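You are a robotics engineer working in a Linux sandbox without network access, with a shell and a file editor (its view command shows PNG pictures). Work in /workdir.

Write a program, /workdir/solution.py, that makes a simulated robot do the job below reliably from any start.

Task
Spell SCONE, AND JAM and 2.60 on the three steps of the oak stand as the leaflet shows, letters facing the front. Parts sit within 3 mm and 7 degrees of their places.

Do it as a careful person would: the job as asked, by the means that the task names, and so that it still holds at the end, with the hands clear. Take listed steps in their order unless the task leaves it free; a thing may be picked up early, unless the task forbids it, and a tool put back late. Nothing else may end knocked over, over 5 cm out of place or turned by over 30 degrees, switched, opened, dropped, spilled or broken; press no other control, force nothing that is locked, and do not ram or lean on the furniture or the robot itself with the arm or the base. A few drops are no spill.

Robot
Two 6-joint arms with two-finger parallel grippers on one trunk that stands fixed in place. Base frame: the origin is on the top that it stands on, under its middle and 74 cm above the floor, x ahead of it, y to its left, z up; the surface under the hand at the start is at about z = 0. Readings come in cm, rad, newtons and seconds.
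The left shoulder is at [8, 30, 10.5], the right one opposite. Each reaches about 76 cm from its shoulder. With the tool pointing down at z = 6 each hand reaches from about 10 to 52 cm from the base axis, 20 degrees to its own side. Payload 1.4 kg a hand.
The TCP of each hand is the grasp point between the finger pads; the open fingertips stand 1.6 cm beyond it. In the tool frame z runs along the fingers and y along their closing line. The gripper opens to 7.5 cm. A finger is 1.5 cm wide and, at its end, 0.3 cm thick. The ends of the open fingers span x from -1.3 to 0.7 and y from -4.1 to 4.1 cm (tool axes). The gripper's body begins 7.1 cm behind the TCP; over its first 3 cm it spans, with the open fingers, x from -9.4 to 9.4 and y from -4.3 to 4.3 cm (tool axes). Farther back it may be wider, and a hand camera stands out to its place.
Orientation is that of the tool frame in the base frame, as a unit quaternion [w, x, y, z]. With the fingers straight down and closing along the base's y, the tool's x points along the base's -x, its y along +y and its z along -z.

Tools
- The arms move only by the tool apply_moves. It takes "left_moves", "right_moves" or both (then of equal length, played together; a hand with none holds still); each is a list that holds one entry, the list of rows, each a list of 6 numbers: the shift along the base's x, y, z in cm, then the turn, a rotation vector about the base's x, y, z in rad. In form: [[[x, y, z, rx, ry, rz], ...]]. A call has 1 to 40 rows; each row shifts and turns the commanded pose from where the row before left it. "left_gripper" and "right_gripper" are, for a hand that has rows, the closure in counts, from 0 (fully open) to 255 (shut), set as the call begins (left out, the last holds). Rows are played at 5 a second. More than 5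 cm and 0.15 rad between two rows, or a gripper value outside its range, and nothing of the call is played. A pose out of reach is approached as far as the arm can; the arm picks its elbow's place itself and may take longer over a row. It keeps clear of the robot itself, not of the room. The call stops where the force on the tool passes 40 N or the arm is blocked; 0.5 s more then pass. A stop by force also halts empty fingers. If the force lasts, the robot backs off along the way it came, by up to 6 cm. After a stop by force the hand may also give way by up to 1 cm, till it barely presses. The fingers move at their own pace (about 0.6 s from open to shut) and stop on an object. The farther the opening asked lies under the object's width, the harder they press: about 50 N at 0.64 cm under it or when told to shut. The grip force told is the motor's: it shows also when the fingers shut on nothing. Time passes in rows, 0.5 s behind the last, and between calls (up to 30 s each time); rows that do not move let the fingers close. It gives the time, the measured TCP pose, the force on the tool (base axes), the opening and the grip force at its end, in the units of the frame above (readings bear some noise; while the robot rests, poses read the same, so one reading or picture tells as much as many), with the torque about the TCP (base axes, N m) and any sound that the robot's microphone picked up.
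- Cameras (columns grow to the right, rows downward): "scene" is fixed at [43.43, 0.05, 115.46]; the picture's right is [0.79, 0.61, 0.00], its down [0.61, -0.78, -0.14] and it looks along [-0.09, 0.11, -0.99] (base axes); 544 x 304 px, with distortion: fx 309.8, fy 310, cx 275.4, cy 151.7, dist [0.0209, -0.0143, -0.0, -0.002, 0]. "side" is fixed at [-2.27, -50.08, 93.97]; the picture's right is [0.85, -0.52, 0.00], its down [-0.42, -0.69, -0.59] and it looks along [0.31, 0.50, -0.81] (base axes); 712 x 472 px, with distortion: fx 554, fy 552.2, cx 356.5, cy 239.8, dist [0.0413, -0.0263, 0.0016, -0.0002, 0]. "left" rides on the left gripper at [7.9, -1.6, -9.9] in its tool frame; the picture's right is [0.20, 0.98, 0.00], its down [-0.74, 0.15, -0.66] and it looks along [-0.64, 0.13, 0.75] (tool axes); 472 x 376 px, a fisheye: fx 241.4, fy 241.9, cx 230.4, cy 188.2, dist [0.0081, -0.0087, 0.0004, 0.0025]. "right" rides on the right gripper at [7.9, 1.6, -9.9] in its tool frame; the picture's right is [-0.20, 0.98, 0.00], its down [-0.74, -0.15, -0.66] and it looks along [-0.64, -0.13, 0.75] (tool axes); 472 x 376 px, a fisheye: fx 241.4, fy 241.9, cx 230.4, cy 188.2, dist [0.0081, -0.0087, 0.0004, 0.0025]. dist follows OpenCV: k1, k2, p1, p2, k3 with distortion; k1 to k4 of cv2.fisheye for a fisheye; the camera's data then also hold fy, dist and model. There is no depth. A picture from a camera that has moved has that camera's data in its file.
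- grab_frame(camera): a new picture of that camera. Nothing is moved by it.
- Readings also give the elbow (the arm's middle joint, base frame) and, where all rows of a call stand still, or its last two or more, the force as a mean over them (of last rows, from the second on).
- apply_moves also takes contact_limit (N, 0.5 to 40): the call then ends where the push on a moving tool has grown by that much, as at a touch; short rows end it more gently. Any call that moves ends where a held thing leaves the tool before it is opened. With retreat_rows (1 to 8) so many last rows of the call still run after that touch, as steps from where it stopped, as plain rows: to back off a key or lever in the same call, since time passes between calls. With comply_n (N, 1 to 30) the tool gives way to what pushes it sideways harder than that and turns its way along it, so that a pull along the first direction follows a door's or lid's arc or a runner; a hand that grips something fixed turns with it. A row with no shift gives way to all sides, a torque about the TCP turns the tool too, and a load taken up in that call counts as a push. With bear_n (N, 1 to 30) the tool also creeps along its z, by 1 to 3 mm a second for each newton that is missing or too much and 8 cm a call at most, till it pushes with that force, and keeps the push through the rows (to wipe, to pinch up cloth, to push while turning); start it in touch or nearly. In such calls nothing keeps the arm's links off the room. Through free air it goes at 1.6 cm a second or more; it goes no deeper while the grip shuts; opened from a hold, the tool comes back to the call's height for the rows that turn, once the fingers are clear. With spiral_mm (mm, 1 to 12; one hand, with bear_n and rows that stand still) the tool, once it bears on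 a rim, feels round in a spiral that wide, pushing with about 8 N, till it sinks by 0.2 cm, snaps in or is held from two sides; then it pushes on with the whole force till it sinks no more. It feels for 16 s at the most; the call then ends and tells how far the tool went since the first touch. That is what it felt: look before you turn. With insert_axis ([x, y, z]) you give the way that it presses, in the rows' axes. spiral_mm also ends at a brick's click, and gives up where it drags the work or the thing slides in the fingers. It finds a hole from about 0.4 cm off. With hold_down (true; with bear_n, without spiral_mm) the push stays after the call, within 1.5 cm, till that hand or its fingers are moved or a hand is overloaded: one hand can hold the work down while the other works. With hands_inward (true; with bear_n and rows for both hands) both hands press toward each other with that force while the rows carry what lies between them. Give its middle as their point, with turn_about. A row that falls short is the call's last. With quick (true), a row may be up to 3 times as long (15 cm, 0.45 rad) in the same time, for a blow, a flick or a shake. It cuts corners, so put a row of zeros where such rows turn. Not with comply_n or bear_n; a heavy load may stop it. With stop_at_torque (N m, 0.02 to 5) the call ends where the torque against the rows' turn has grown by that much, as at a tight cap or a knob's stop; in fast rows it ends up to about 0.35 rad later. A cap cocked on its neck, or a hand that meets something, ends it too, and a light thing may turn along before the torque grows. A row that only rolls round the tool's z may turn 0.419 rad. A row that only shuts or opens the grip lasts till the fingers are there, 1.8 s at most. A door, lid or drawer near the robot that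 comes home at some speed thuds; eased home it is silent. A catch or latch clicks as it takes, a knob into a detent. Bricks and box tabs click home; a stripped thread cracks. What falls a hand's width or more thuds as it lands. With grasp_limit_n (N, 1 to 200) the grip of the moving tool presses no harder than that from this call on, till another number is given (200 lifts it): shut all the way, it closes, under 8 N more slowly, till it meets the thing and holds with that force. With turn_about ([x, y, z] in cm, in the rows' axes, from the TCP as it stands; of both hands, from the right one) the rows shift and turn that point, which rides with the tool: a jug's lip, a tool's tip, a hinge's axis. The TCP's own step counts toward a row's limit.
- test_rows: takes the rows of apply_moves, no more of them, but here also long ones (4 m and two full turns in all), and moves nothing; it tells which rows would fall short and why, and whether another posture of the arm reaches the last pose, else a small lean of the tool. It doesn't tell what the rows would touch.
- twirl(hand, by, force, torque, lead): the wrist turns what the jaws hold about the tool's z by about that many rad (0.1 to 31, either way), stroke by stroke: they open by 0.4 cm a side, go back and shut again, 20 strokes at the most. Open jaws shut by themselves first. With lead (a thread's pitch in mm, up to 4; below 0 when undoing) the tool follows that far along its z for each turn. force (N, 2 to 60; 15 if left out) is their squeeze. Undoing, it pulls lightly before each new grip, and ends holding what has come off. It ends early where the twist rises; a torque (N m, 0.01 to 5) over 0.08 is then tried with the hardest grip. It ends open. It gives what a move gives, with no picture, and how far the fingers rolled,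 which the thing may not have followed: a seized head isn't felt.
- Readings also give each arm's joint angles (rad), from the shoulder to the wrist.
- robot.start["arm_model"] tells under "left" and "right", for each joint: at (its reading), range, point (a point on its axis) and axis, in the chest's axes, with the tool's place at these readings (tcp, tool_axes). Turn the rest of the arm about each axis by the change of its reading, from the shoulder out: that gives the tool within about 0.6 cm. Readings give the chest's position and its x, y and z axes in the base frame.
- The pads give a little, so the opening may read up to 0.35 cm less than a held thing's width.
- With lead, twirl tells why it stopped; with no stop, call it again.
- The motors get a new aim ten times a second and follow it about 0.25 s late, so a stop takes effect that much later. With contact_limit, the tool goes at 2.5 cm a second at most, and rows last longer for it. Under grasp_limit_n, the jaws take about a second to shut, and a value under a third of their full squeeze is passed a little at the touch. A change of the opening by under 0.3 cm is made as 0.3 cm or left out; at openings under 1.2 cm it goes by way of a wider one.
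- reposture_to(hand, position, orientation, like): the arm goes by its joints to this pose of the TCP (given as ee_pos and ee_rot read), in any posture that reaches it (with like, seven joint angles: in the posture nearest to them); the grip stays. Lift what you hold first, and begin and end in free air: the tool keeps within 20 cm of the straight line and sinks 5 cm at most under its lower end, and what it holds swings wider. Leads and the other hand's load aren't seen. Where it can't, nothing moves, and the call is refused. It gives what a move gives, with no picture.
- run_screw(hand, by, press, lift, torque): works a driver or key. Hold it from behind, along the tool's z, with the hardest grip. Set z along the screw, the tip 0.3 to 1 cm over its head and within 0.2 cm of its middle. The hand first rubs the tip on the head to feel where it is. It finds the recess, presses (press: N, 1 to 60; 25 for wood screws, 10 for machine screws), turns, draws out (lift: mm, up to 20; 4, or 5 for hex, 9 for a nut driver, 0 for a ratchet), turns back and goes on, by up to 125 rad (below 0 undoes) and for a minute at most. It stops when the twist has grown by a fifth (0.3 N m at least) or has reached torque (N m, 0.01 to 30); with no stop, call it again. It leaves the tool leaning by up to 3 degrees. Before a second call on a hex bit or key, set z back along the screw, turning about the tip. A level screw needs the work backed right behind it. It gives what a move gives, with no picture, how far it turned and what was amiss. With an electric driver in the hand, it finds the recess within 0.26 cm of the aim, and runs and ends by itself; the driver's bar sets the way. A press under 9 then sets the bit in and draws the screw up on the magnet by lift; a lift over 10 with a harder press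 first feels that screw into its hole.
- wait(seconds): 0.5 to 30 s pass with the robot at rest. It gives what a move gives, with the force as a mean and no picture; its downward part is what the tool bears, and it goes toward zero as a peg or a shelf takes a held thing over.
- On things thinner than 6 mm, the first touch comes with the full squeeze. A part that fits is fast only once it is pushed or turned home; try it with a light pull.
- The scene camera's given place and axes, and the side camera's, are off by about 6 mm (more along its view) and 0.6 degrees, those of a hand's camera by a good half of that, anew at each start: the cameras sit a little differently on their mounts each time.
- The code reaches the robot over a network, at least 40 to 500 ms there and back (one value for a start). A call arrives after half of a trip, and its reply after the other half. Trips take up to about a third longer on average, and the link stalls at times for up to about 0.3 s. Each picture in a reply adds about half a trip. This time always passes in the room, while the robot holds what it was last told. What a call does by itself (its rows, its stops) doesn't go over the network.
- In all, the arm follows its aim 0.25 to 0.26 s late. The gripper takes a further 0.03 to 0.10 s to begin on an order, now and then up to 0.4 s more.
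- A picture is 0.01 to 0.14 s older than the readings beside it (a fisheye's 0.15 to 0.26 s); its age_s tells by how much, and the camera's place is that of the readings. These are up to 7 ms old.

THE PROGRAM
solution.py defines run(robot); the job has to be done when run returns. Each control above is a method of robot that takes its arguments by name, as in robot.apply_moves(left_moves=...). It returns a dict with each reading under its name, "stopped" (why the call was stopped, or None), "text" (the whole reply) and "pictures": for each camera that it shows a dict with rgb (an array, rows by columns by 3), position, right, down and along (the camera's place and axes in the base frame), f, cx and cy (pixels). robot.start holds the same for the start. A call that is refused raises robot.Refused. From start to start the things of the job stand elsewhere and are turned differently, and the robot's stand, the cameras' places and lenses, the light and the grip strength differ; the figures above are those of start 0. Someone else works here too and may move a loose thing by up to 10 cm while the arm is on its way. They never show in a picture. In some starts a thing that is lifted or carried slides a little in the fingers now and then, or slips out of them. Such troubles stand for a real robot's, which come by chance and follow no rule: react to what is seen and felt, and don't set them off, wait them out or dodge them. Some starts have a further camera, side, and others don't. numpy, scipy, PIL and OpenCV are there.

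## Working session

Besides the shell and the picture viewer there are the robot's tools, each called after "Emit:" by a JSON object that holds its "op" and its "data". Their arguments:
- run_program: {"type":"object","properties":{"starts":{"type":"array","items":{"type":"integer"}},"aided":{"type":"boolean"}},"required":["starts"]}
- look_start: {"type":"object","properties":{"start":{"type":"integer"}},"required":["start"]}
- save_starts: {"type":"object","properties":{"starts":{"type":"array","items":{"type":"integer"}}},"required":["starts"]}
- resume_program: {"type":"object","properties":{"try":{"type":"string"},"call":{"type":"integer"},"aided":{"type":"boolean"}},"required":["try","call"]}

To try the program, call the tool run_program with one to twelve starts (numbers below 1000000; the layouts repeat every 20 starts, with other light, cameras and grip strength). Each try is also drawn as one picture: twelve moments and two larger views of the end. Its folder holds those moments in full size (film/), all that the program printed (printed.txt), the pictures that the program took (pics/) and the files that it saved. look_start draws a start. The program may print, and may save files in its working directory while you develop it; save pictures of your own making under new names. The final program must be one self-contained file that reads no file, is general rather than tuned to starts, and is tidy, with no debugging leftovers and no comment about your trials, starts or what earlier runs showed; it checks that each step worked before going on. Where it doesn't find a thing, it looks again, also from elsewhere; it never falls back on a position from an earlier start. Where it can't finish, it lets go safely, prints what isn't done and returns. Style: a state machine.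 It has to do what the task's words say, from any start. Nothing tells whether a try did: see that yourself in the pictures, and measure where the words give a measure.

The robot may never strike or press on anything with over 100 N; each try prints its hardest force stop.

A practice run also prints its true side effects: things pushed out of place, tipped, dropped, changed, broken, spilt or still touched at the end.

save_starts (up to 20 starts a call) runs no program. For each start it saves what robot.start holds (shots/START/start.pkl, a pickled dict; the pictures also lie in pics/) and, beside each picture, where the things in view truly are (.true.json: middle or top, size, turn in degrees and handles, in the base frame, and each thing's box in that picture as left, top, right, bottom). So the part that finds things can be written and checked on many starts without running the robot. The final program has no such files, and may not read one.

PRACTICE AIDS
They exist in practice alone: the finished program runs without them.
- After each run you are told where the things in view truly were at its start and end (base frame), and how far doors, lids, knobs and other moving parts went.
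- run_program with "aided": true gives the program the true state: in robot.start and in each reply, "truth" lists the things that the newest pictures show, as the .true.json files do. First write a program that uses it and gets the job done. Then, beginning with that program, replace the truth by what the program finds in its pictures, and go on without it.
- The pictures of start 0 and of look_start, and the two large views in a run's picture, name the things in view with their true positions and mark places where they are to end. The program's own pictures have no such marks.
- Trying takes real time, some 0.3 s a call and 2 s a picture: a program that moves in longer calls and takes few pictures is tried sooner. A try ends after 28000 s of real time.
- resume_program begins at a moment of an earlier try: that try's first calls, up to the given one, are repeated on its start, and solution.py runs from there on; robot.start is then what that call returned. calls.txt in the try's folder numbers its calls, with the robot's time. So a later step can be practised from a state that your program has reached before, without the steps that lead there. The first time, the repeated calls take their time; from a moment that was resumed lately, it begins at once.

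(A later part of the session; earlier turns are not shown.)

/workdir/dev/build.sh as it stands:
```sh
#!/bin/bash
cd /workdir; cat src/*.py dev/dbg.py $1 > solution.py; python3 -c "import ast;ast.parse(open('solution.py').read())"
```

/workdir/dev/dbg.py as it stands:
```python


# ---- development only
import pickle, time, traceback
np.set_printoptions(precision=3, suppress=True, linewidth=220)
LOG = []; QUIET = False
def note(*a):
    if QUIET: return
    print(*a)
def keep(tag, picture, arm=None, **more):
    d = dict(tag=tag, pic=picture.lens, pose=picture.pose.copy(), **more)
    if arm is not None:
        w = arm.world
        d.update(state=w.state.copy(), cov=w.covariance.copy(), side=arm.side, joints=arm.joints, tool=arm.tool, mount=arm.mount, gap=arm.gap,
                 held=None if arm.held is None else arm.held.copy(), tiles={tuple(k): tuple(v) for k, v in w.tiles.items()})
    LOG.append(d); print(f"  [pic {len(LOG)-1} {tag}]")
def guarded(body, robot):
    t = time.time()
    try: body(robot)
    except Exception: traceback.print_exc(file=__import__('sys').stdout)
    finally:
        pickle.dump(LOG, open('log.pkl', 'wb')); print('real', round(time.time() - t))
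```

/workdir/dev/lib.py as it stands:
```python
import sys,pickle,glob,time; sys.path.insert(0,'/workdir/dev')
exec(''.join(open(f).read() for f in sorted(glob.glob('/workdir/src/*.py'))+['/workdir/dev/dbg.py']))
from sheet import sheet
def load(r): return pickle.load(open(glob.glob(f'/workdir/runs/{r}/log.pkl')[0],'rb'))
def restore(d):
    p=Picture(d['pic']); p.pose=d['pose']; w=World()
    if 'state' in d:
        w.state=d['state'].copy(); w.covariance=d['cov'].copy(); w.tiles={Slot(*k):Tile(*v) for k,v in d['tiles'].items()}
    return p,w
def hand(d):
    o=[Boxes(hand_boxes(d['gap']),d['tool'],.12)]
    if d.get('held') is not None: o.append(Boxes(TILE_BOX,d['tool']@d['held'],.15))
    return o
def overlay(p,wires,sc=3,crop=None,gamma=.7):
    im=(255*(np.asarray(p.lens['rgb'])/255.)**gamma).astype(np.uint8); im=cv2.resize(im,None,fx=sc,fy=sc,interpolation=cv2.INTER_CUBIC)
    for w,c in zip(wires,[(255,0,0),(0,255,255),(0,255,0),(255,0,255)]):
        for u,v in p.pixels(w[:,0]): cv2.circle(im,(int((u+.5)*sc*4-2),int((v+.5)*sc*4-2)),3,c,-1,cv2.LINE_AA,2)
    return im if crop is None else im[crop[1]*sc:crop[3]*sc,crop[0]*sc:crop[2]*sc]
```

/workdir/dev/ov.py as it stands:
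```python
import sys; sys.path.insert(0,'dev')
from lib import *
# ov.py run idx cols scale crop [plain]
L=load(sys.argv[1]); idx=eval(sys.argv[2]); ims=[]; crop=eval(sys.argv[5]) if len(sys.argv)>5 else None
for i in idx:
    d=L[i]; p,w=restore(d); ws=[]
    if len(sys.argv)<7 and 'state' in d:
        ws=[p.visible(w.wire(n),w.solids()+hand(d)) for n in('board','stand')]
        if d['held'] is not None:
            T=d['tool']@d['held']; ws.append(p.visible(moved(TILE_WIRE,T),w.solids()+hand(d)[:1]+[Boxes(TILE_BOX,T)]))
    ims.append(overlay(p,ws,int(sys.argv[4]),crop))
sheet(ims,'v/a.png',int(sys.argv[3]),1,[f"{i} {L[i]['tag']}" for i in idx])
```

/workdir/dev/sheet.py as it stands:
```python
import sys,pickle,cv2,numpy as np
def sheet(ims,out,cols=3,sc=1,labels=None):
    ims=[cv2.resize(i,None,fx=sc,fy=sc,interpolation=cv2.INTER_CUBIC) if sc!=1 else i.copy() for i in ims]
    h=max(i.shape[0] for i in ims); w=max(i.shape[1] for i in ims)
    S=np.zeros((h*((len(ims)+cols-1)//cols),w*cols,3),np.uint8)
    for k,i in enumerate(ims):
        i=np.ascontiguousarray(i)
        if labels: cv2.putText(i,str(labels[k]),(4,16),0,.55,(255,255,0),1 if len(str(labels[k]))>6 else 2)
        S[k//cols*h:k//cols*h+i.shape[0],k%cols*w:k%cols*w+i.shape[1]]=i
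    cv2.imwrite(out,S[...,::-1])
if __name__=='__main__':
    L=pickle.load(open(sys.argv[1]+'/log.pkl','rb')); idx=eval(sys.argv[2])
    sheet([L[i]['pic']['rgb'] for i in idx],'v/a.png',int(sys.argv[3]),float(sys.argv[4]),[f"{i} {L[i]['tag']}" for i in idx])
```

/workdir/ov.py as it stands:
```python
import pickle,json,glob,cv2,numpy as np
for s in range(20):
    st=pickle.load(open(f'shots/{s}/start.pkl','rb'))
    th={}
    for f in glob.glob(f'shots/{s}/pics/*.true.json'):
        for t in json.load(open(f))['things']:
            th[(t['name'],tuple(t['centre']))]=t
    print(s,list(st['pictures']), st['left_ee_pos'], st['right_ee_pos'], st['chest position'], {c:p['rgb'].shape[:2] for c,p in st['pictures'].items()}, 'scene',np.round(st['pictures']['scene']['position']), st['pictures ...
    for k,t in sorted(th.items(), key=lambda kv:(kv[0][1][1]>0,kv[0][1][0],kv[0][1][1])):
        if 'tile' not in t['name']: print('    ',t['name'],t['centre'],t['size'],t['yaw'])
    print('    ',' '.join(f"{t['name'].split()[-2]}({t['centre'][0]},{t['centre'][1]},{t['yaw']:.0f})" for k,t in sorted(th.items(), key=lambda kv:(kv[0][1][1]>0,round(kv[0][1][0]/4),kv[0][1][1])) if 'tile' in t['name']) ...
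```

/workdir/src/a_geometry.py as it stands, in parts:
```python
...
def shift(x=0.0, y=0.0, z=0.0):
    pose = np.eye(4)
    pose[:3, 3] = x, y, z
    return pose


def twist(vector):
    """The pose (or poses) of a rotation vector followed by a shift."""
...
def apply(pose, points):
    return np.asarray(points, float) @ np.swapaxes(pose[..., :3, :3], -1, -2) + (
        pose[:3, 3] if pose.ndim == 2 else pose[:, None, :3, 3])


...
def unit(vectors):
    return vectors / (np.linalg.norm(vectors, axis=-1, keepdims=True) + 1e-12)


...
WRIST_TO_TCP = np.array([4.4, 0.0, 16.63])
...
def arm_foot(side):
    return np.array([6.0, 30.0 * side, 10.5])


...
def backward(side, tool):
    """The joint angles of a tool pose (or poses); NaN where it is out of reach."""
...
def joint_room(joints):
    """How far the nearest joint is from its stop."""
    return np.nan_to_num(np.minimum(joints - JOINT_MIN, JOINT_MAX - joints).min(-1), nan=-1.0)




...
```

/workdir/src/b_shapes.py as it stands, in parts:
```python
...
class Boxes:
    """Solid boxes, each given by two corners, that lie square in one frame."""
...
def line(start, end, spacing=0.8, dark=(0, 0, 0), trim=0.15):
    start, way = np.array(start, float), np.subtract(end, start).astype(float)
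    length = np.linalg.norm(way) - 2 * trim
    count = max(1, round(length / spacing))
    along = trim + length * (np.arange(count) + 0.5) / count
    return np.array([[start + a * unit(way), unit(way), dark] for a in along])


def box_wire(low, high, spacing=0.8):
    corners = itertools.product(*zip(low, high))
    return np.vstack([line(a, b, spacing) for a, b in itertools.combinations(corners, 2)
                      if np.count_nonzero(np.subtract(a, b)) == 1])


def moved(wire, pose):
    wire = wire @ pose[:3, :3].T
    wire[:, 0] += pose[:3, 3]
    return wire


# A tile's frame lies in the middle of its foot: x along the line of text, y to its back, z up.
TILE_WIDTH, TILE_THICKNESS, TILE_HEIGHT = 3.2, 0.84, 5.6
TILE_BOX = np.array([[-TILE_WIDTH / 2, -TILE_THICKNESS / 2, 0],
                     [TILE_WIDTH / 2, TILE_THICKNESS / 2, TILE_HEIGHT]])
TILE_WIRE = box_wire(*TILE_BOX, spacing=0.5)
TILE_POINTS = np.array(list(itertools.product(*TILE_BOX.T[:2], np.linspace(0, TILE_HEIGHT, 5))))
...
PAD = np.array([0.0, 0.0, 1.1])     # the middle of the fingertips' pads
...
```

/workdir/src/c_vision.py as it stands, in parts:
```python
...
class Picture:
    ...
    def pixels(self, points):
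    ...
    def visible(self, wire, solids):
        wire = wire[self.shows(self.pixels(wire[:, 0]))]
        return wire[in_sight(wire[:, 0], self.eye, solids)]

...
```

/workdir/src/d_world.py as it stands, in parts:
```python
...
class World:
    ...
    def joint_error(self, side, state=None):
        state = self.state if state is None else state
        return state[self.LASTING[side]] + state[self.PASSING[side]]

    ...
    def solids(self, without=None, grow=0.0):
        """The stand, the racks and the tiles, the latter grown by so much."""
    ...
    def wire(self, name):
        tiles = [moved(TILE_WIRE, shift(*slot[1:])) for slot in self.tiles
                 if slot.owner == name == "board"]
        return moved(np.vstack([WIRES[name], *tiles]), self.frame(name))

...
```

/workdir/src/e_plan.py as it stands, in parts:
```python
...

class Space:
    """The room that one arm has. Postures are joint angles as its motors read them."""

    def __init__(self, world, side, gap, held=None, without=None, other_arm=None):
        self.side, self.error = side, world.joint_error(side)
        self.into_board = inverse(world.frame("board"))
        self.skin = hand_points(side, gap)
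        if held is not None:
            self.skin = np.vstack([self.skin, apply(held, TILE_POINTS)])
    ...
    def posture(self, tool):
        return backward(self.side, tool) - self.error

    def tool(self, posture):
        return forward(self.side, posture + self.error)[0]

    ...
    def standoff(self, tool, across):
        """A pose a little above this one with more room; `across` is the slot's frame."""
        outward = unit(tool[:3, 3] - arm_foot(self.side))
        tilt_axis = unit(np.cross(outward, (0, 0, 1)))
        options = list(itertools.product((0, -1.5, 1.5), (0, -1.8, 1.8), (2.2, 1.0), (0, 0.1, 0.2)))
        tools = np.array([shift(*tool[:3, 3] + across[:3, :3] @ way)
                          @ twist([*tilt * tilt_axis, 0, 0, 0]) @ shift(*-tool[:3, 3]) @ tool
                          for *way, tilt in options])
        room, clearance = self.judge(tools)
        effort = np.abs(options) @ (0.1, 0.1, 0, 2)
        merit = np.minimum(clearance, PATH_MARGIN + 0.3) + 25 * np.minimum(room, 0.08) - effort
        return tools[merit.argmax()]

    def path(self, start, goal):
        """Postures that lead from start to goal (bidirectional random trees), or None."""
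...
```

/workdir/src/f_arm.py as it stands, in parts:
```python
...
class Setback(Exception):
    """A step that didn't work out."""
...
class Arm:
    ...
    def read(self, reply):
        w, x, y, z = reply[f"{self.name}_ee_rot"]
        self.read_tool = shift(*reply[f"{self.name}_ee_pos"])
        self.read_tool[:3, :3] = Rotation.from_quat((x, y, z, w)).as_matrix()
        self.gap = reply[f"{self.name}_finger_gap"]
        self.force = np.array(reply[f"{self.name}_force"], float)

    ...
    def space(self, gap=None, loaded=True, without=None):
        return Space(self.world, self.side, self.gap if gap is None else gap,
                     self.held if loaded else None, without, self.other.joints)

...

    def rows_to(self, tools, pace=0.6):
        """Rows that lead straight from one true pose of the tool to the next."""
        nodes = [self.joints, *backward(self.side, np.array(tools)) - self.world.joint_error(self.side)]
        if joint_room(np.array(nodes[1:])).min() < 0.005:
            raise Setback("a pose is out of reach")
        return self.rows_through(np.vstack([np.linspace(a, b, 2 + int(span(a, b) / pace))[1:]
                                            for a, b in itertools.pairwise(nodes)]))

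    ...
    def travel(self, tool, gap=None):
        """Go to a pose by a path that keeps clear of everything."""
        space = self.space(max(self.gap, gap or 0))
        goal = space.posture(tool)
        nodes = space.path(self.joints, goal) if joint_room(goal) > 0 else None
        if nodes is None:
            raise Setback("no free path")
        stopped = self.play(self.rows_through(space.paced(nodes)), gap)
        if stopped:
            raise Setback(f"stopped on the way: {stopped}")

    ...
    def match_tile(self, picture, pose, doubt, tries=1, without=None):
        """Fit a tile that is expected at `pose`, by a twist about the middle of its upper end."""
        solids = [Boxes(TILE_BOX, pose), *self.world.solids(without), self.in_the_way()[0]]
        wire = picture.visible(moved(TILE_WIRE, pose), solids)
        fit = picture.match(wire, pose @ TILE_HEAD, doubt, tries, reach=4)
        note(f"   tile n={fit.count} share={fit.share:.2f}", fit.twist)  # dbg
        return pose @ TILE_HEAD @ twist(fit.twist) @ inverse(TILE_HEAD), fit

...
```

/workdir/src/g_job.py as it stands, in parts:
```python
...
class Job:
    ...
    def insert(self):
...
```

View /workdir/v/a.png

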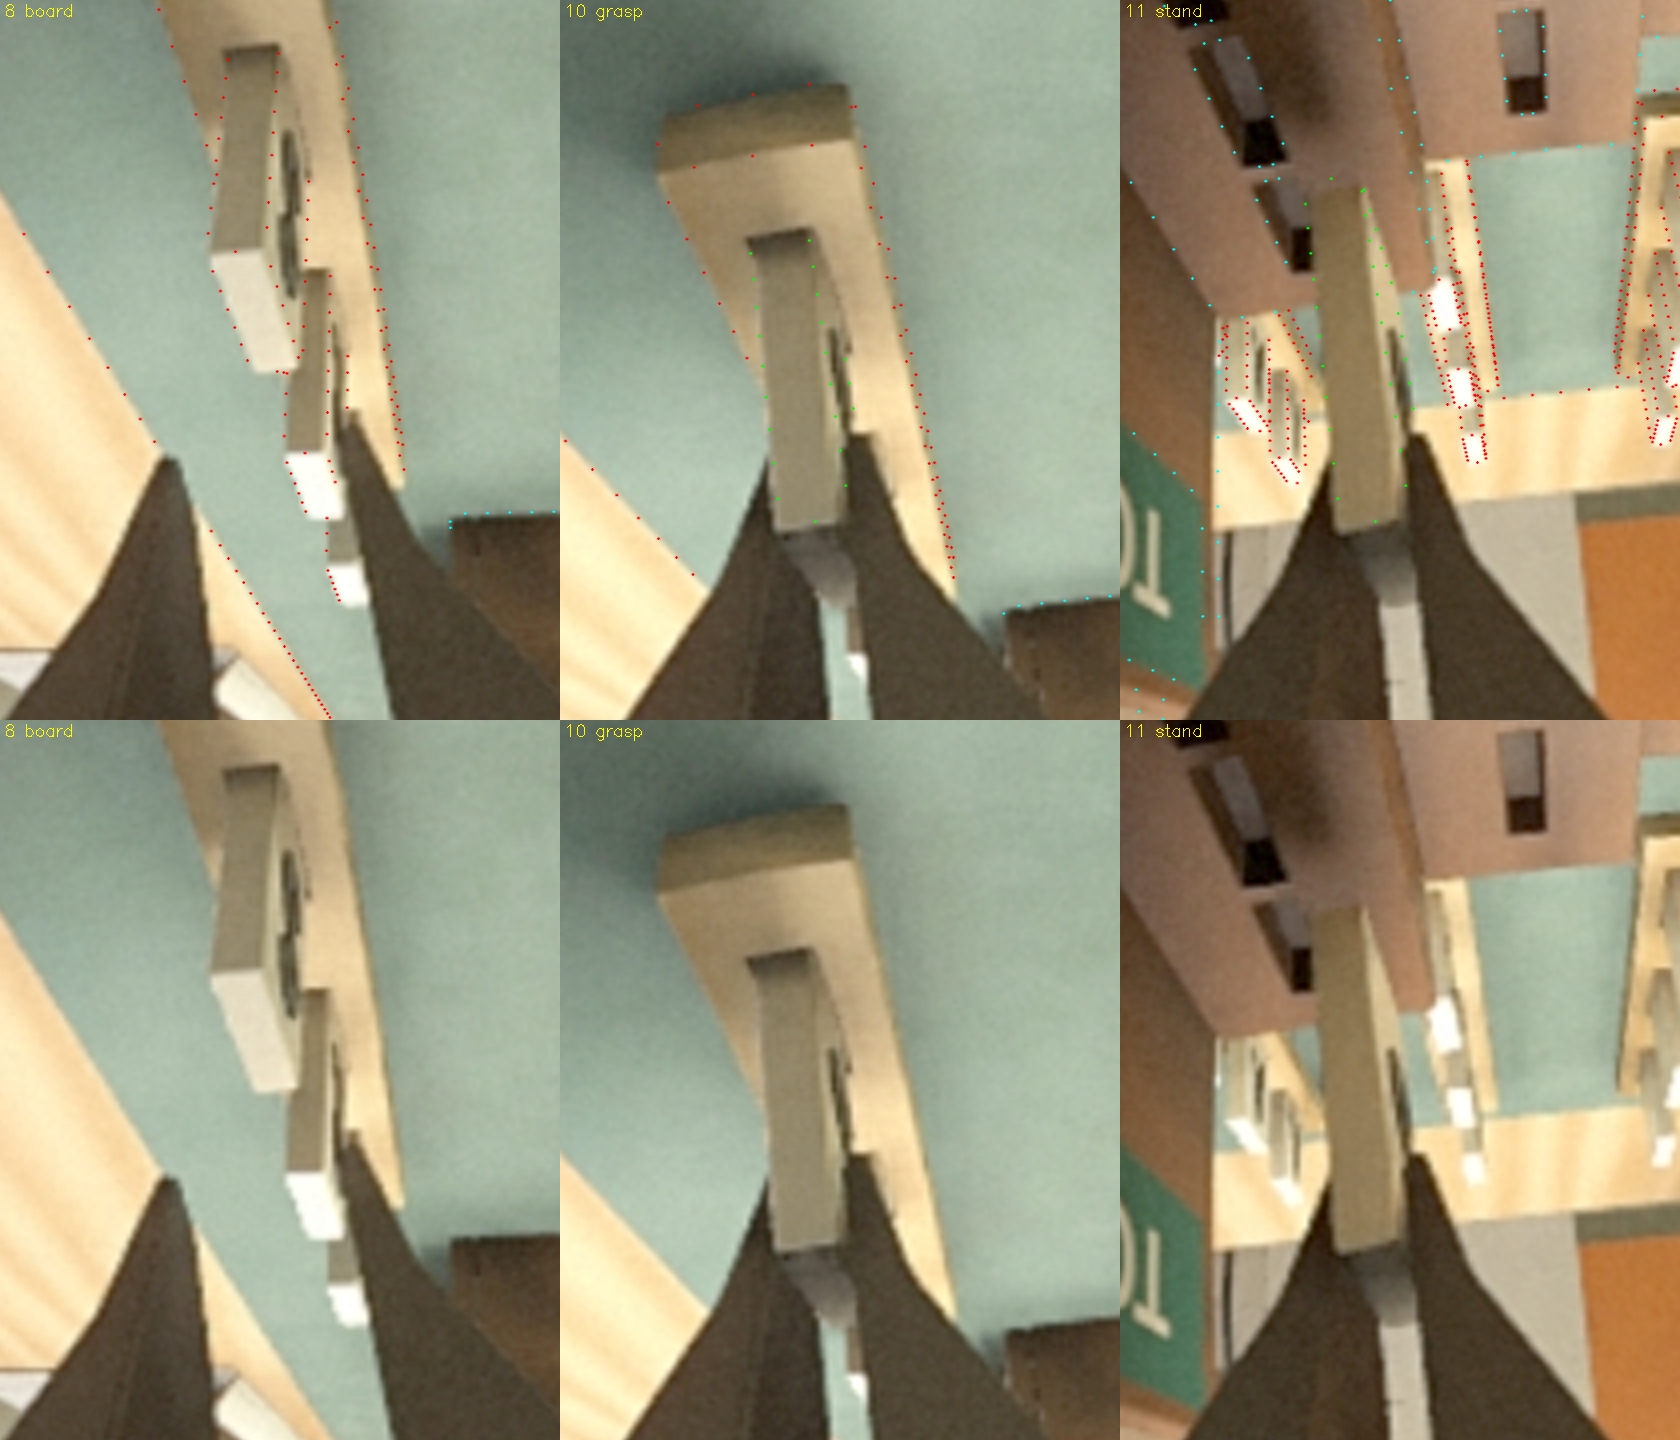

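```bash
cd /workdir; export OMP_NUM_THREADS=1 OPENBLAS_NUM_THREADS=1; python3 - <<'E'
s=open('src/b_shapes.py').read()
s=s.replace('''def box_wire(low, high, spacing=0.8):
    corners = itertools.product(*zip(low, high))
    return np.vstack([line(a, b, spacing) for a, b in itertools.combinations(corners, 2)
                      if np.count_nonzero(np.subtract(a, b)) == 1])''','''def box_wire(low, high, spacing=(0.8, 0.8, 0.8)):
    corners = itertools.product(*zip(low, high))
    return np.vstack([line(a, b, np.dot(spacing, np.not_equal(a, b)))
                      for a, b in itertools.combinations(corners, 2) if np.not_equal(a, b).sum() == 1])''')
s=s.replace("TILE_WIRE = box_wire(*TILE_BOX, spacing=0.5)","TILE_WIRE = box_wire(*TILE_BOX, (0.5, 0.3, 0.5))\nFINE_TILE_WIRE = box_wire(*TILE_BOX, (0.4, 0.06, 0.25))")
s=s.replace("3.2, 0.84, 5.6","3.2, 0.8, 5.6")
open('src/b_shapes.py','w').write(s)
s=open('src/f_arm.py').read()
s=s.replace("moved(TILE_WIRE, pose), solids)","moved(FINE_TILE_WIRE, pose), solids)")
s=s.replace('''        nodes = [self.joints, *backward(self.side, np.array(tools)) - self.world.joint_error(self.side)]
        if joint_room(np.array(nodes[1:])).min() < 0.005:
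            raise Setback("a pose is out of reach")
''','''        nodes = [self.joints, *map(self.eased, tools)]
''')
s=s.replace('''    def rows_to(self''','''    def eased(self, tool):
        """The posture for a pose; at the end of its reach the hand tips a little about its load."""
        pivot = apply(tool, PAD) if self.held is None else (tool @ self.held)[:3, 3]
        tools = np.array([tipped(self.side, tool, pivot, tilt) for tilt in np.arange(0, 0.13, 0.005)])
        postures = backward(self.side, tools) - self.world.joint_error(self.side)
        fine = joint_room(postures) > 0.012
        if not fine.any():
            raise Setback("a pose is out of reach")
        if fine.argmax(): note("   eased", fine.argmax() * 0.005)  # dbg
        return postures[fine.argmax()]

    def rows_to(self''')
s=s.replace('''        goal = space.posture(tool)
        nodes = space.path(self.joints, goal) if joint_room(goal) > 0 else None
''','''        nodes = space.path(self.joints, self.eased(tool))
''')
open('src/f_arm.py','w').write(s)
s=open('src/e_plan.py').read()
s=s.replace('''        outward = unit(tool[:3, 3] - arm_foot(self.side))
        tilt_axis = unit(np.cross(outward, (0, 0, 1)))
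''','')
s=s.replace('''        tools = np.array([shift(*tool[:3, 3] + across[:3, :3] @ way)
                          @ twist([*tilt * tilt_axis, 0, 0, 0]) @ shift(*-tool[:3, 3]) @ tool
                          for *way, tilt in options])''','''        tools = np.array([shift(*across[:3, :3] @ way) @ tipped(self.side, tool, tool[:3, 3], tilt)
                          for *way, tilt in options])''')
s=s.replace('''class Space:''','''def tipped(side, tool, pivot, angle):
    """The tool tipped about a point, its fingers away from the arm's foot: this spares the wrist."""
    axis = unit(np.cross(apply(tool, -WRIST_TO_TCP) - arm_foot(side), (0, 0, 1)))
    return shift(*pivot) @ twist([*angle * axis, 0, 0, 0]) @ shift(*-pivot) @ tool


class Space:''')
open('src/e_plan.py','w').write(s)
E
dev/build.sh; python3 dev/ov.py 009_start1 "[11]" 1 3; cat runs/009_start1/calls.txt | cut -c1-150
```

```text
1 0.3 s grab_frame
2 4.8 s apply_moves
3 5.2 s grab_frame
4 8.3 s apply_moves
5 8.7 s grab_frame
6 12.5 s apply_moves
7 14.9 s apply_moves
8 15.3 s grab_frame
9 18.3 s apply_moves
10 18.6 s grab_frame
11 22.4 s apply_moves
12 28.5 s apply_moves
13 28.9 s grab_frame
14 32.6 s apply_moves
15 34.5 s apply_moves
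16 34.8 s grab_frame
17 38.9 s apply_moves
18 45.1 s apply_moves
19 45.5 s grab_frame
```

View /workdir/v/a.png

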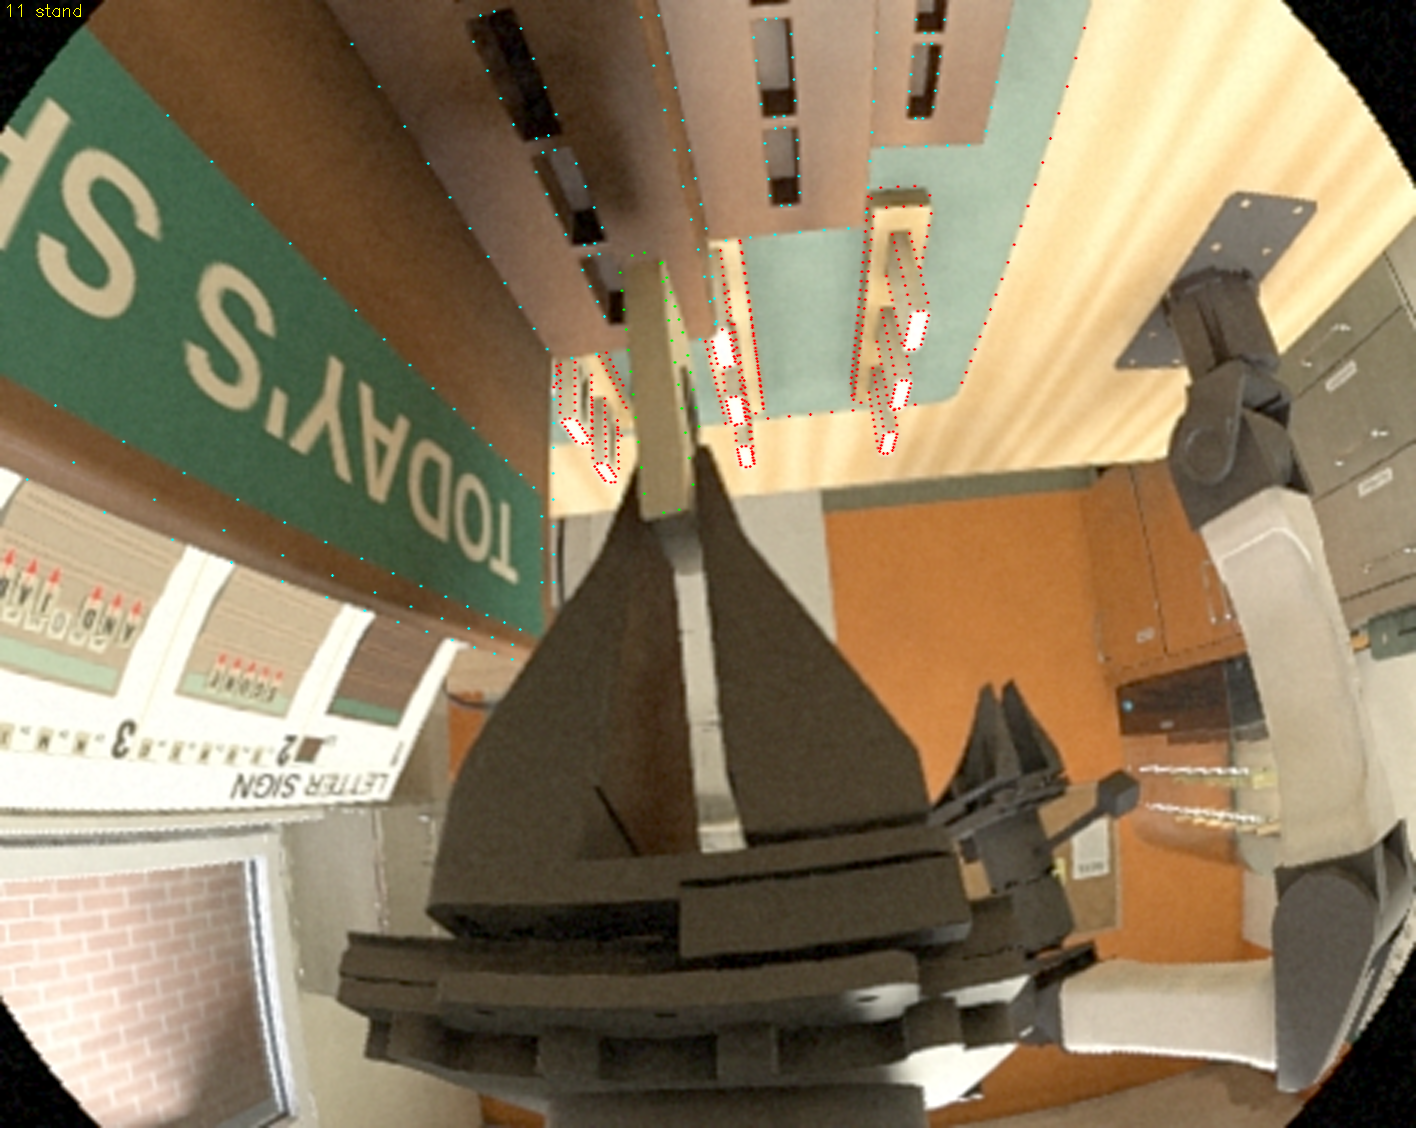

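Emit:
{"op": "run_program", "data": {"starts": [1]}}

```text
start 1: the program ran to its end; ended at 335 s after 139 calls; force stops 0; side effects: special a is still touched; picture: runs/010_start1/film.png
truly, at the start (base frame, cm): oak letter stand middle [34.0, 0.0, 10.8], turned -90.0 degrees; letter a tile middle [45.0, 35.2, 3.8], turned -90.0 degrees; letter a tile middle [45.0, 29.0, 3.8], turned -90.0 degrees; letter c tile middle [45.0, 22.8, 3.8], turned -90.0 degrees; letter d tile middle [36.5, 35.2, 3.8], turned -90.0 degrees; letter e tile middle [36.5, 29.0, 3.8], turned -90.0 degrees; letter j tile middle [36.5, 22.8, 3.8], turned -90.0 degrees; letter m tile middle [28.0, 35.2, 3.8], turned -90.0 degrees; letter n tile middle [28.0, 29.0, 3.8], turned -90.0 degrees; letter n tile middle [28.0, 22.8, 3.8], turned -90.0 degrees; letter o tile middle [45.0, -22.8, 3.8], turned -90.0 degrees; letter s tile middle [45.0, -35.2, 3.8], turned -90.0 degrees; figure nought tile middle [36.5, -29.0, 3.8], turned -90.0 degrees; figure two tile middle [36.5, -35.2, 3.8], turned -90.0 degrees; figure six tile middle [28.0, -35.2, 3.8], turned -90.0 degrees; letter r tile middle [45.0, -29.0, 3.8], turned -90.0 degrees
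truly, at the end (base frame, cm): oak letter stand middle [34.0, 0.0, 10.8], turned -90.0 degrees; letter a tile middle [33.5, 11.5, 10.2], turned -90.0 degrees; letter a tile middle [45.0, 29.0, 3.8], turned -90.0 degrees; letter c tile middle [38.6, 3.8, 12.6], turned -90.0 degrees; letter d tile middle [36.5, 35.2, 3.8], turned -90.0 degrees; letter e tile middle [38.7, -7.6, 12.6], turned -90.0 degrees; letter j tile middle [36.5, 22.8, 3.8], turned -90.0 degrees; letter m tile middle [28.0, 35.2, 3.8], turned -90.0 degrees; letter n tile middle [38.7, -3.8, 12.6], turned -90.0 degrees; letter n tile middle [28.0, 22.8, 3.8], turned -90.0 degrees; letter o tile middle [38.7, 0.1, 12.6], turned -90.0 degrees; letter s tile middle [38.7, 7.5, 12.6], turned -90.0 degrees; figure nought tile middle [36.5, -29.0, 3.8], turned -90.0 degrees; figure two tile middle [36.5, -35.2, 3.8], turned -90.0 degrees; figure six tile middle [28.0, -35.2, 3.8], turned -90.0 degrees; letter tile board middle [36.5, 0.0, 1.1], turned -90.0 degrees
27 F=[ 0.5 -0.6  0.2]   [45.737 35.69   6.82 ]
   off [-0.002 -0.004  0.001  0.042  0.003 -0.128]
  > 4 rows t=301.2 gap=0.77 F=[-1.9 -0.1  0.3] {'left_gripper': 255}  [45.756 35.719  6.778]
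   board n=353 share=0.76 blur=3.2 [ 0.003  0.    -0.003 -0.043 -0.018 -0.066]
  [pic 54 board]
   tile n=46 share=0.42 [-0.021 -0.001  0.003 -0.032 -0.041 -0.008]
   held [-0.019 -0.003  0.002  0.102 -0.172 -0.101]
  [pic 55 grasp]
  > 13 rows t=305.3 gap=0.77 F=[-1.1 -0.1 -0.2]   [45.714 35.87  10.934]
STATE carry
   lean 0.0
  > 19 rows t=310.4 gap=0.77 F=[-0.3 -0.2 -0.6]   [34.346 11.793 16.082]
   stand n=270 share=0.73 blur=5.1 [-0.004  0.002 -0.006 -0.037 -0.14   0.059]
  [pic 56 stand]
   tile n=72 share=0.55 [ 0.018 -0.029 -0.008  0.015  0.117  0.054]
STATE insert
  > 9 rows t=313.7 gap=0.77 F=[ 1.5 -0.5  0.3]   [34.559 11.921 13.524]
   stand n=252 share=0.74 blur=3.1 [-0.001 -0.     0.002 -0.001 -0.029  0.038]
  [pic 57 stand]
   tile n=72 share=0.57 [ 0.017 -0.033 -0.007  0.017  0.115  0.052]
   MISS [-0.003  0.007 -0.001 -0.056  0.121 -0.044]
  > 3 rows t=315.8 gap=0.77 F=[ 1.2 -1.1  0.4]   [34.466 11.914 13.563]
   stand n=251 share=0.75 blur=1.6 [-0.     0.    -0.003 -0.034 -0.083  0.01 ]
  [pic 58 stand]
   tile n=72 share=0.56 [ 0.017 -0.032 -0.007  0.011  0.118  0.051]
   MISS [ 0.003  0.001  0.001 -0.075  0.072  0.032]
  > 3 rows t=317.9 gap=0.77 F=[ 0.5 -0.2 -0.1]   [34.354 11.959 13.516]
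   stand n=248 share=0.75 blur=1.3 [-0.     0.    -0.001 -0.022 -0.035  0.006]
  [pic 59 stand]
   tile n=72 share=0.43 [-0.015 -0.033 -0.005  0.043 -0.013  0.02 ]
   MISS [ 0.003  0.001  0.001 -0.058 -0.028  0.002]
  > 3 rows t=319.9 gap=0.77 F=[-0.8  0.6  0.4]   [34.461 11.893 13.519]
   stand n=254 share=0.74 blur=1.6 [ 0.001  0.     0.005  0.092  0.139 -0.02 ]
  [pic 60 stand]
   tile n=72 share=0.45 [-0.01  -0.033 -0.003  0.046 -0.001  0.025]
   MISS [-0.003 -0.007 -0.003  0.189 -0.043  0.024]
  > 3 rows t=321.9 gap=0.77 F=[-0.4  0.6 -0.7]   [34.404 11.882 13.562]
  > 9 rows t=324.6 gap=0.77 F=[-0.1 -1.2 12. ]   [34.294 11.938 13.007]
   DOWN [ 0.007  0.    -0.003 -0.097 -0.16   1.007]
   stand n=242 share=0.73 blur=2.2 [ 0.001  0.002 -0.    -0.03  -0.    -0.073]
  [pic 61 stand]
   DOWN [ 0.009 -0.001 -0.003 -0.029 -0.056  1.148]
  > 39 rows t=333.9 gap=0.77 F=[-0.2 -0.5 13.1]   [34.297 11.994 13.086]
   stand n=243 share=0.74 blur=1.3 [ 0.     0.001  0.    -0.009  0.037 -0.014]
  [pic 62 stand]
   WIGGLED [ 0.013  0.     0.002 -0.073 -0.048  1.144]
real 550
```

```bash
cd /workdir; grep -E "=====|MISS|DOWN|WIGG|SEAT|tile n|held|lean|eased|off " runs/010_start1/printed.txt | cut -c1-110; grep -B1 -E "DOWN|SEAT|WIGG" runs/010_start1/printed.txt | grep rows | cut -c1-90
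```

```text
===== S cost 2.54 side -1 grip [21] ('board', 35.2, 8.5, np.float64(1.0)) False -> ('stand', -7.6, 4.7, 9.0) F
   off [ 0.005 -0.    -0.004 -0.095 -0.047 -0.125]
   tile n=48 share=0.59 [-0.009 -0.005 -0.014 -0.064  0.014  0.027]
   held [-0.001 -0.006 -0.012  0.034  0.055 -0.007]
   lean 0.05235987755982989
   tile n=76 share=0.64 [ 0.004  0.022  0.004 -0.081  0.013  0.009]
   tile n=76 share=0.65 [ 0.007 -0.021  0.011  0.028 -0.012 -0.026]
   MISS [-0.007 -0.003 -0.002 -0.053 -0.044 -0.351]
   tile n=76 share=0.64 [ 0.002  0.031  0.01  -0.059  0.019  0.026]
   MISS [-0.002  0.002 -0.002 -0.038 -0.023  0.066]
   DOWN [-0.002 -0.002  0.004  0.006 -0.084  0.434]
   DOWN [-0.002 -0.002  0.004 -0.009 -0.003  0.416]
   SEAT [-0.001 -0.001 -0.001  0.055 -0.082  0.151]
   tile n=81 share=0.57 [-0.    -0.008  0.025 -0.004  0.072 -0.203]
===== C cost 1.46 side 1 grip [16] ('board', -22.8, 8.5, np.float64(1.0)) False -> ('stand', -3.8, 4.7, 9.0) F
   off [-0.002 -0.004  0.003  0.089  0.053 -0.192]
   tile n=44 share=0.55 [ 0.01   0.007 -0.006  0.034  0.043  0.01 ]
   held [ 0.012  0.007 -0.007  0.144  0.08  -0.085]
   lean 0.05235987755982989
   tile n=75 share=0.70 [-0.    -0.026  0.003  0.076  0.027 -0.   ]
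   tile n=54 share=0.69 [-0.003  0.009 -0.004  0.014  0.02  -0.023]
   MISS [ 0.     0.008  0.006 -0.026  0.014 -0.098]
   DOWN [ 0.001  0.    -0.002 -0.063 -0.059  0.334]
   DOWN [-0.003 -0.     0.    -0.017 -0.022  0.321]
   SEAT [-0.     0.    -0.001 -0.02  -0.143  0.162]
   tile n=66 share=0.75 [ 0.005  0.001 -0.005 -0.018  0.062 -0.213]
===== O cost 1.63 side -1 grip [19] ('board', 22.8, 8.5, np.float64(1.0)) False -> ('stand', 0.0, 4.7, 9.0) Fa
   off [-0.002 -0.006 -0.009 -0.169 -0.034 -0.058]
   tile n=43 share=0.56 [ 0.022 -0.005 -0.023 -0.049  0.001  0.022]
   held [ 0.022 -0.009 -0.027  0.087  0.078 -0.081]
   lean 0.05235987755982989
   tile n=77 share=0.64 [-0.003 -0.001  0.018  0.023  0.075 -0.031]
   tile n=77 share=0.60 [ 0.013 -0.011  0.     0.067  0.01  -0.028]
   MISS [-0.005 -0.003 -0.002 -0.043 -0.086 -0.336]
   tile n=77 share=0.53 [ 0.009  0.037 -0.005 -0.016  0.016  0.017]
   MISS [-0.006 -0.    -0.004  0.061 -0.067 -0.062]
   tile n=77 share=0.53 [ 0.007  0.034 -0.008 -0.026  0.017  0.006]
   MISS [ 0.002  0.001 -0.001  0.055  0.062  0.124]
   tile n=77 share=0.52 [ 0.007  0.035 -0.008 -0.025  0.021  0.01 ]
   MISS [-0.001 -0.001 -0.001  0.091  0.008 -0.043]
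   DOWN [-0.001 -0.002  0.002  0.008 -0.065  0.455]
   DOWN [-0.003 -0.003  0.002 -0.068 -0.07   0.448]
   SEAT [-0.002  0.     0.001  0.013 -0.053  0.121]
   tile n=81 share=0.66 [-0.006 -0.017  0.003 -0.025  0.052 -0.14 ]
===== N cost 1.82 side 1 grip [18] ('board', -29.0, -8.5, np.float64(1.0)) False -> ('stand', 3.8, 4.7, 9.0) F
   off [-0.007 -0.004 -0.001 -0.13  -0.053  0.056]
   tile n=45 share=0.54 [ 0.007  0.008  0.021  0.043 -0.034  0.019]
   held [ 0.005  0.012  0.019 -0.238  0.013  0.025]
   lean 0.05235987755982989
   tile n=80 share=0.62 [ 0.002 -0.032 -0.014  0.075  0.068  0.049]
   tile n=58 share=0.62 [ 0.001  0.012 -0.002  0.004 -0.003  0.005]
   MISS [-0.002 -0.004 -0.004  0.106  0.049 -0.197]
   tile n=59 share=0.62 [ 0.003  0.012 -0.004  0.    -0.005  0.006]
   MISS [-0.    -0.005 -0.004  0.121  0.078 -0.051]
   tile n=58 share=0.61 [ 0.001  0.013 -0.002  0.006 -0.004  0.004]
   MISS [ 0.     0.003  0.004 -0.097  0.061 -0.002]
   tile n=58 share=0.60 [ 0.     0.012 -0.002  0.003 -0.003  0.006]
   MISS [-0.     0.002  0.005 -0.069  0.02   0.031]
   DOWN [-0.001  0.003 -0.002 -0.02  -0.041  0.493]
   DOWN [-0.004  0.003 -0.002  0.047 -0.046  0.491]
   SEAT [-0.001  0.001 -0.001 -0.067 -0.053  0.207]
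   tile n=66 share=0.74 [-0.009 -0.002 -0.007 -0.004  0.061 -0.145]
===== E cost 1.92 side 1 grip [20] ('board', -29.0, 0.0, np.float64(1.0)) False -> ('stand', 7.6, 4.7, 9.0) Fa
   off [-0.001 -0.007  0.    -0.155 -0.208 -0.106]
   tile n=45 share=0.61 [ 0.003  0.011  0.034  0.021 -0.102  0.012]
   held [ 0.002  0.018  0.032 -0.121  0.043 -0.168]
   lean 0.05235987755982989
   tile n=80 share=0.69 [-0.001 -0.028 -0.013  0.087  0.056  0.019]
   tile n=49 share=0.60 [ 0.005  0.004  0.002  0.005 -0.026  0.001]
   MISS [-0.002  0.007  0.006 -0.038  0.218 -0.104]
   tile n=58 share=0.59 [ 0.005 -0.002  0.001  0.006 -0.029 -0.007]
   MISS [ 0.002 -0.001  0.001 -0.094  0.055 -0.069]
   tile n=58 share=0.60 [ 0.005  0.     0.007 -0.002 -0.018 -0.01 ]
   MISS [ 0.006 -0.004  0.001 -0.004  0.146  0.096]
   tile n=59 share=0.58 [ 0.006 -0.001  0.002  0.005 -0.027 -0.011]
   MISS [ 0.    -0.004  0.     0.047  0.075  0.145]
   DOWN [-0.     0.     0.007 -0.052 -0.023  0.463]
   DOWN [-0.004  0.001  0.005  0.053 -0.046  0.473]
   SEAT [ 0.001 -0.005  0.007 -0.017 -0.054  0.316]
   tile n=66 share=0.68 [ 0.005 -0.004 -0.005 -0.003  0.04  -0.17 ]
===== A cost 0.00 side 1 grip [10] ('board', -35.2, 8.5, np.float64(1.0)) False -> ('stand', -11.3999999999999
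   off [-0.002 -0.004  0.001  0.042  0.003 -0.128]
   tile n=46 share=0.42 [-0.021 -0.001  0.003 -0.032 -0.041 -0.008]
   held [-0.019 -0.003  0.002  0.102 -0.172 -0.101]
   lean 0.0
   tile n=72 share=0.55 [ 0.018 -0.029 -0.008  0.015  0.117  0.054]
   tile n=72 share=0.57 [ 0.017 -0.033 -0.007  0.017  0.115  0.052]
   MISS [-0.003  0.007 -0.001 -0.056  0.121 -0.044]
   tile n=72 share=0.56 [ 0.017 -0.032 -0.007  0.011  0.118  0.051]
   MISS [ 0.003  0.001  0.001 -0.075  0.072  0.032]
   tile n=72 share=0.43 [-0.015 -0.033 -0.005  0.043 -0.013  0.02 ]
   MISS [ 0.003  0.001  0.001 -0.058 -0.028  0.002]
   tile n=72 share=0.45 [-0.01  -0.033 -0.003  0.046 -0.001  0.025]
   MISS [-0.003 -0.007 -0.003  0.189 -0.043  0.024]
   DOWN [ 0.007  0.    -0.003 -0.097 -0.16   1.007]
   DOWN [ 0.009 -0.001 -0.003 -0.029 -0.056  1.148]
   WIGGLED [ 0.013  0.     0.002 -0.073 -0.048  1.144]
  > 21 rows t=57.6 gap=0.77 F=[0.5 1.5 0. ]   [39.343  7.34  15.978]
  > 10 rows t=61.0 gap=0.77 F=[1.3 1.1 0.4]   [39.352  7.274 15.694]
  > 13 rows t=106.8 gap=0.77 F=[ 0.6 -0.5  0.3]   [39.264  4.813 16.038]
  > 5 rows t=109.2 gap=0.77 F=[ 1.2 -0.7 -0.3]   [39.196  4.769 15.862]
  > 13 rows t=166.2 gap=0.77 F=[1.  0.  0.2]   [39.373 -0.02  16.124]
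  > 8 rows t=169.3 gap=0.77 F=[0.1 1.1 0.2]   [39.407 -0.034 15.79 ]
  > 13 rows t=225.2 gap=0.77 F=[ 1.2 -1.   0. ]   [39.459 -3.195 16.055]
  > 10 rows t=228.6 gap=0.77 F=[1.5 0.2 0.1]   [39.462 -3.136 15.768]
  > 16 rows t=278.7 gap=0.77 F=[ 2.1 -0.2  1.5]   [39.458 -6.726 16.167]
  > 9 rows t=282.0 gap=0.77 F=[ 1.4 -1.3  3.2]   [39.427 -6.736 16.015]
  > 9 rows t=324.6 gap=0.77 F=[-0.1 -1.2 12. ]   [34.294 11.938 13.007]
```

```bash
cd /workdir; export OMP_NUM_THREADS=1 OPENBLAS_NUM_THREADS=1; sed -i 's/moved(TILE_WIRE,T)/moved(FINE_TILE_WIRE,T)/' dev/ov.py; grep -E "pic .* (grasp|stand)" runs/010_start1/printed.txt | tr -d '\n'; cat > dev/zoom.py <<'E'
import sys; sys.path.insert(0,'dev')
from lib import *
L=load(sys.argv[1]); idx=eval(sys.argv[2]); ims=[]; sc=int(sys.argv[4]); hw=int(sys.argv[5]) if len(sys.argv)>5 else 28
for plain in (0,1):
  for i in idx:
    d=L[i]; p,w=restore(d); T=d['tool']@d['held']
    ws=[p.visible(w.wire(n),w.solids()+hand(d)) for n in('board','stand')]+[p.visible(moved(FINE_TILE_WIRE,T),w.solids()+hand(d)[:1]+[Boxes(TILE_BOX,T)])]
    u,v=p.pixels(apply(T,(0,0,2))).astype(int); u=max(u,hw); v=max(v,65)
    ims.append(overlay(p,[] if plain else ws,sc,(u-hw,v-65,u+hw,v+50),.6))
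sheet(ims,'v/a.png',int(sys.argv[3]),1,[f"{i} {L[i]['tag']}" for i in idx]*2)
E
python3 dev/zoom.py 010_start1 "[11,12,20,55,56,59,61]" 7 5 24
```

```text
  [pic 10 grasp]  [pic 11 stand]  [pic 12 stand]  [pic 13 stand]  [pic 14 stand]  [pic 15 stand]  [pic 18 grasp]  [pic 19 stand]  [pic 20 stand]  [pic 21 stand]  [pic 22 stand]  [pic 25 grasp]  [pic 26 stand]  [pic 27 stand]  [pic 28 stand]  [pic 29 stand]  [pic 30 stand]  [pic 31 stand]  [pic 32 stand]  [pic 35 grasp]  [pic 36 stand]  [pic 37 stand]  [pic 38 stand]  [pic 39 stand]  [pic 40 stand]  [pic 41 stand]  [pic 42 stand]  [pic 45 grasp]  [pic 46 stand]  [pic 47 stand]  [pic 48 stand]  [pic 49 stand]  [pic 50 stand]  [pic 51 stand]  [pic 52 stand]  [pic 55 grasp]  [pic 56 stand]  [pic 57 stand]  [pic 58 stand]  [pic 59 stand]  [pic 60 stand]  [pic 61 stand]  [pic 62 stand]
```

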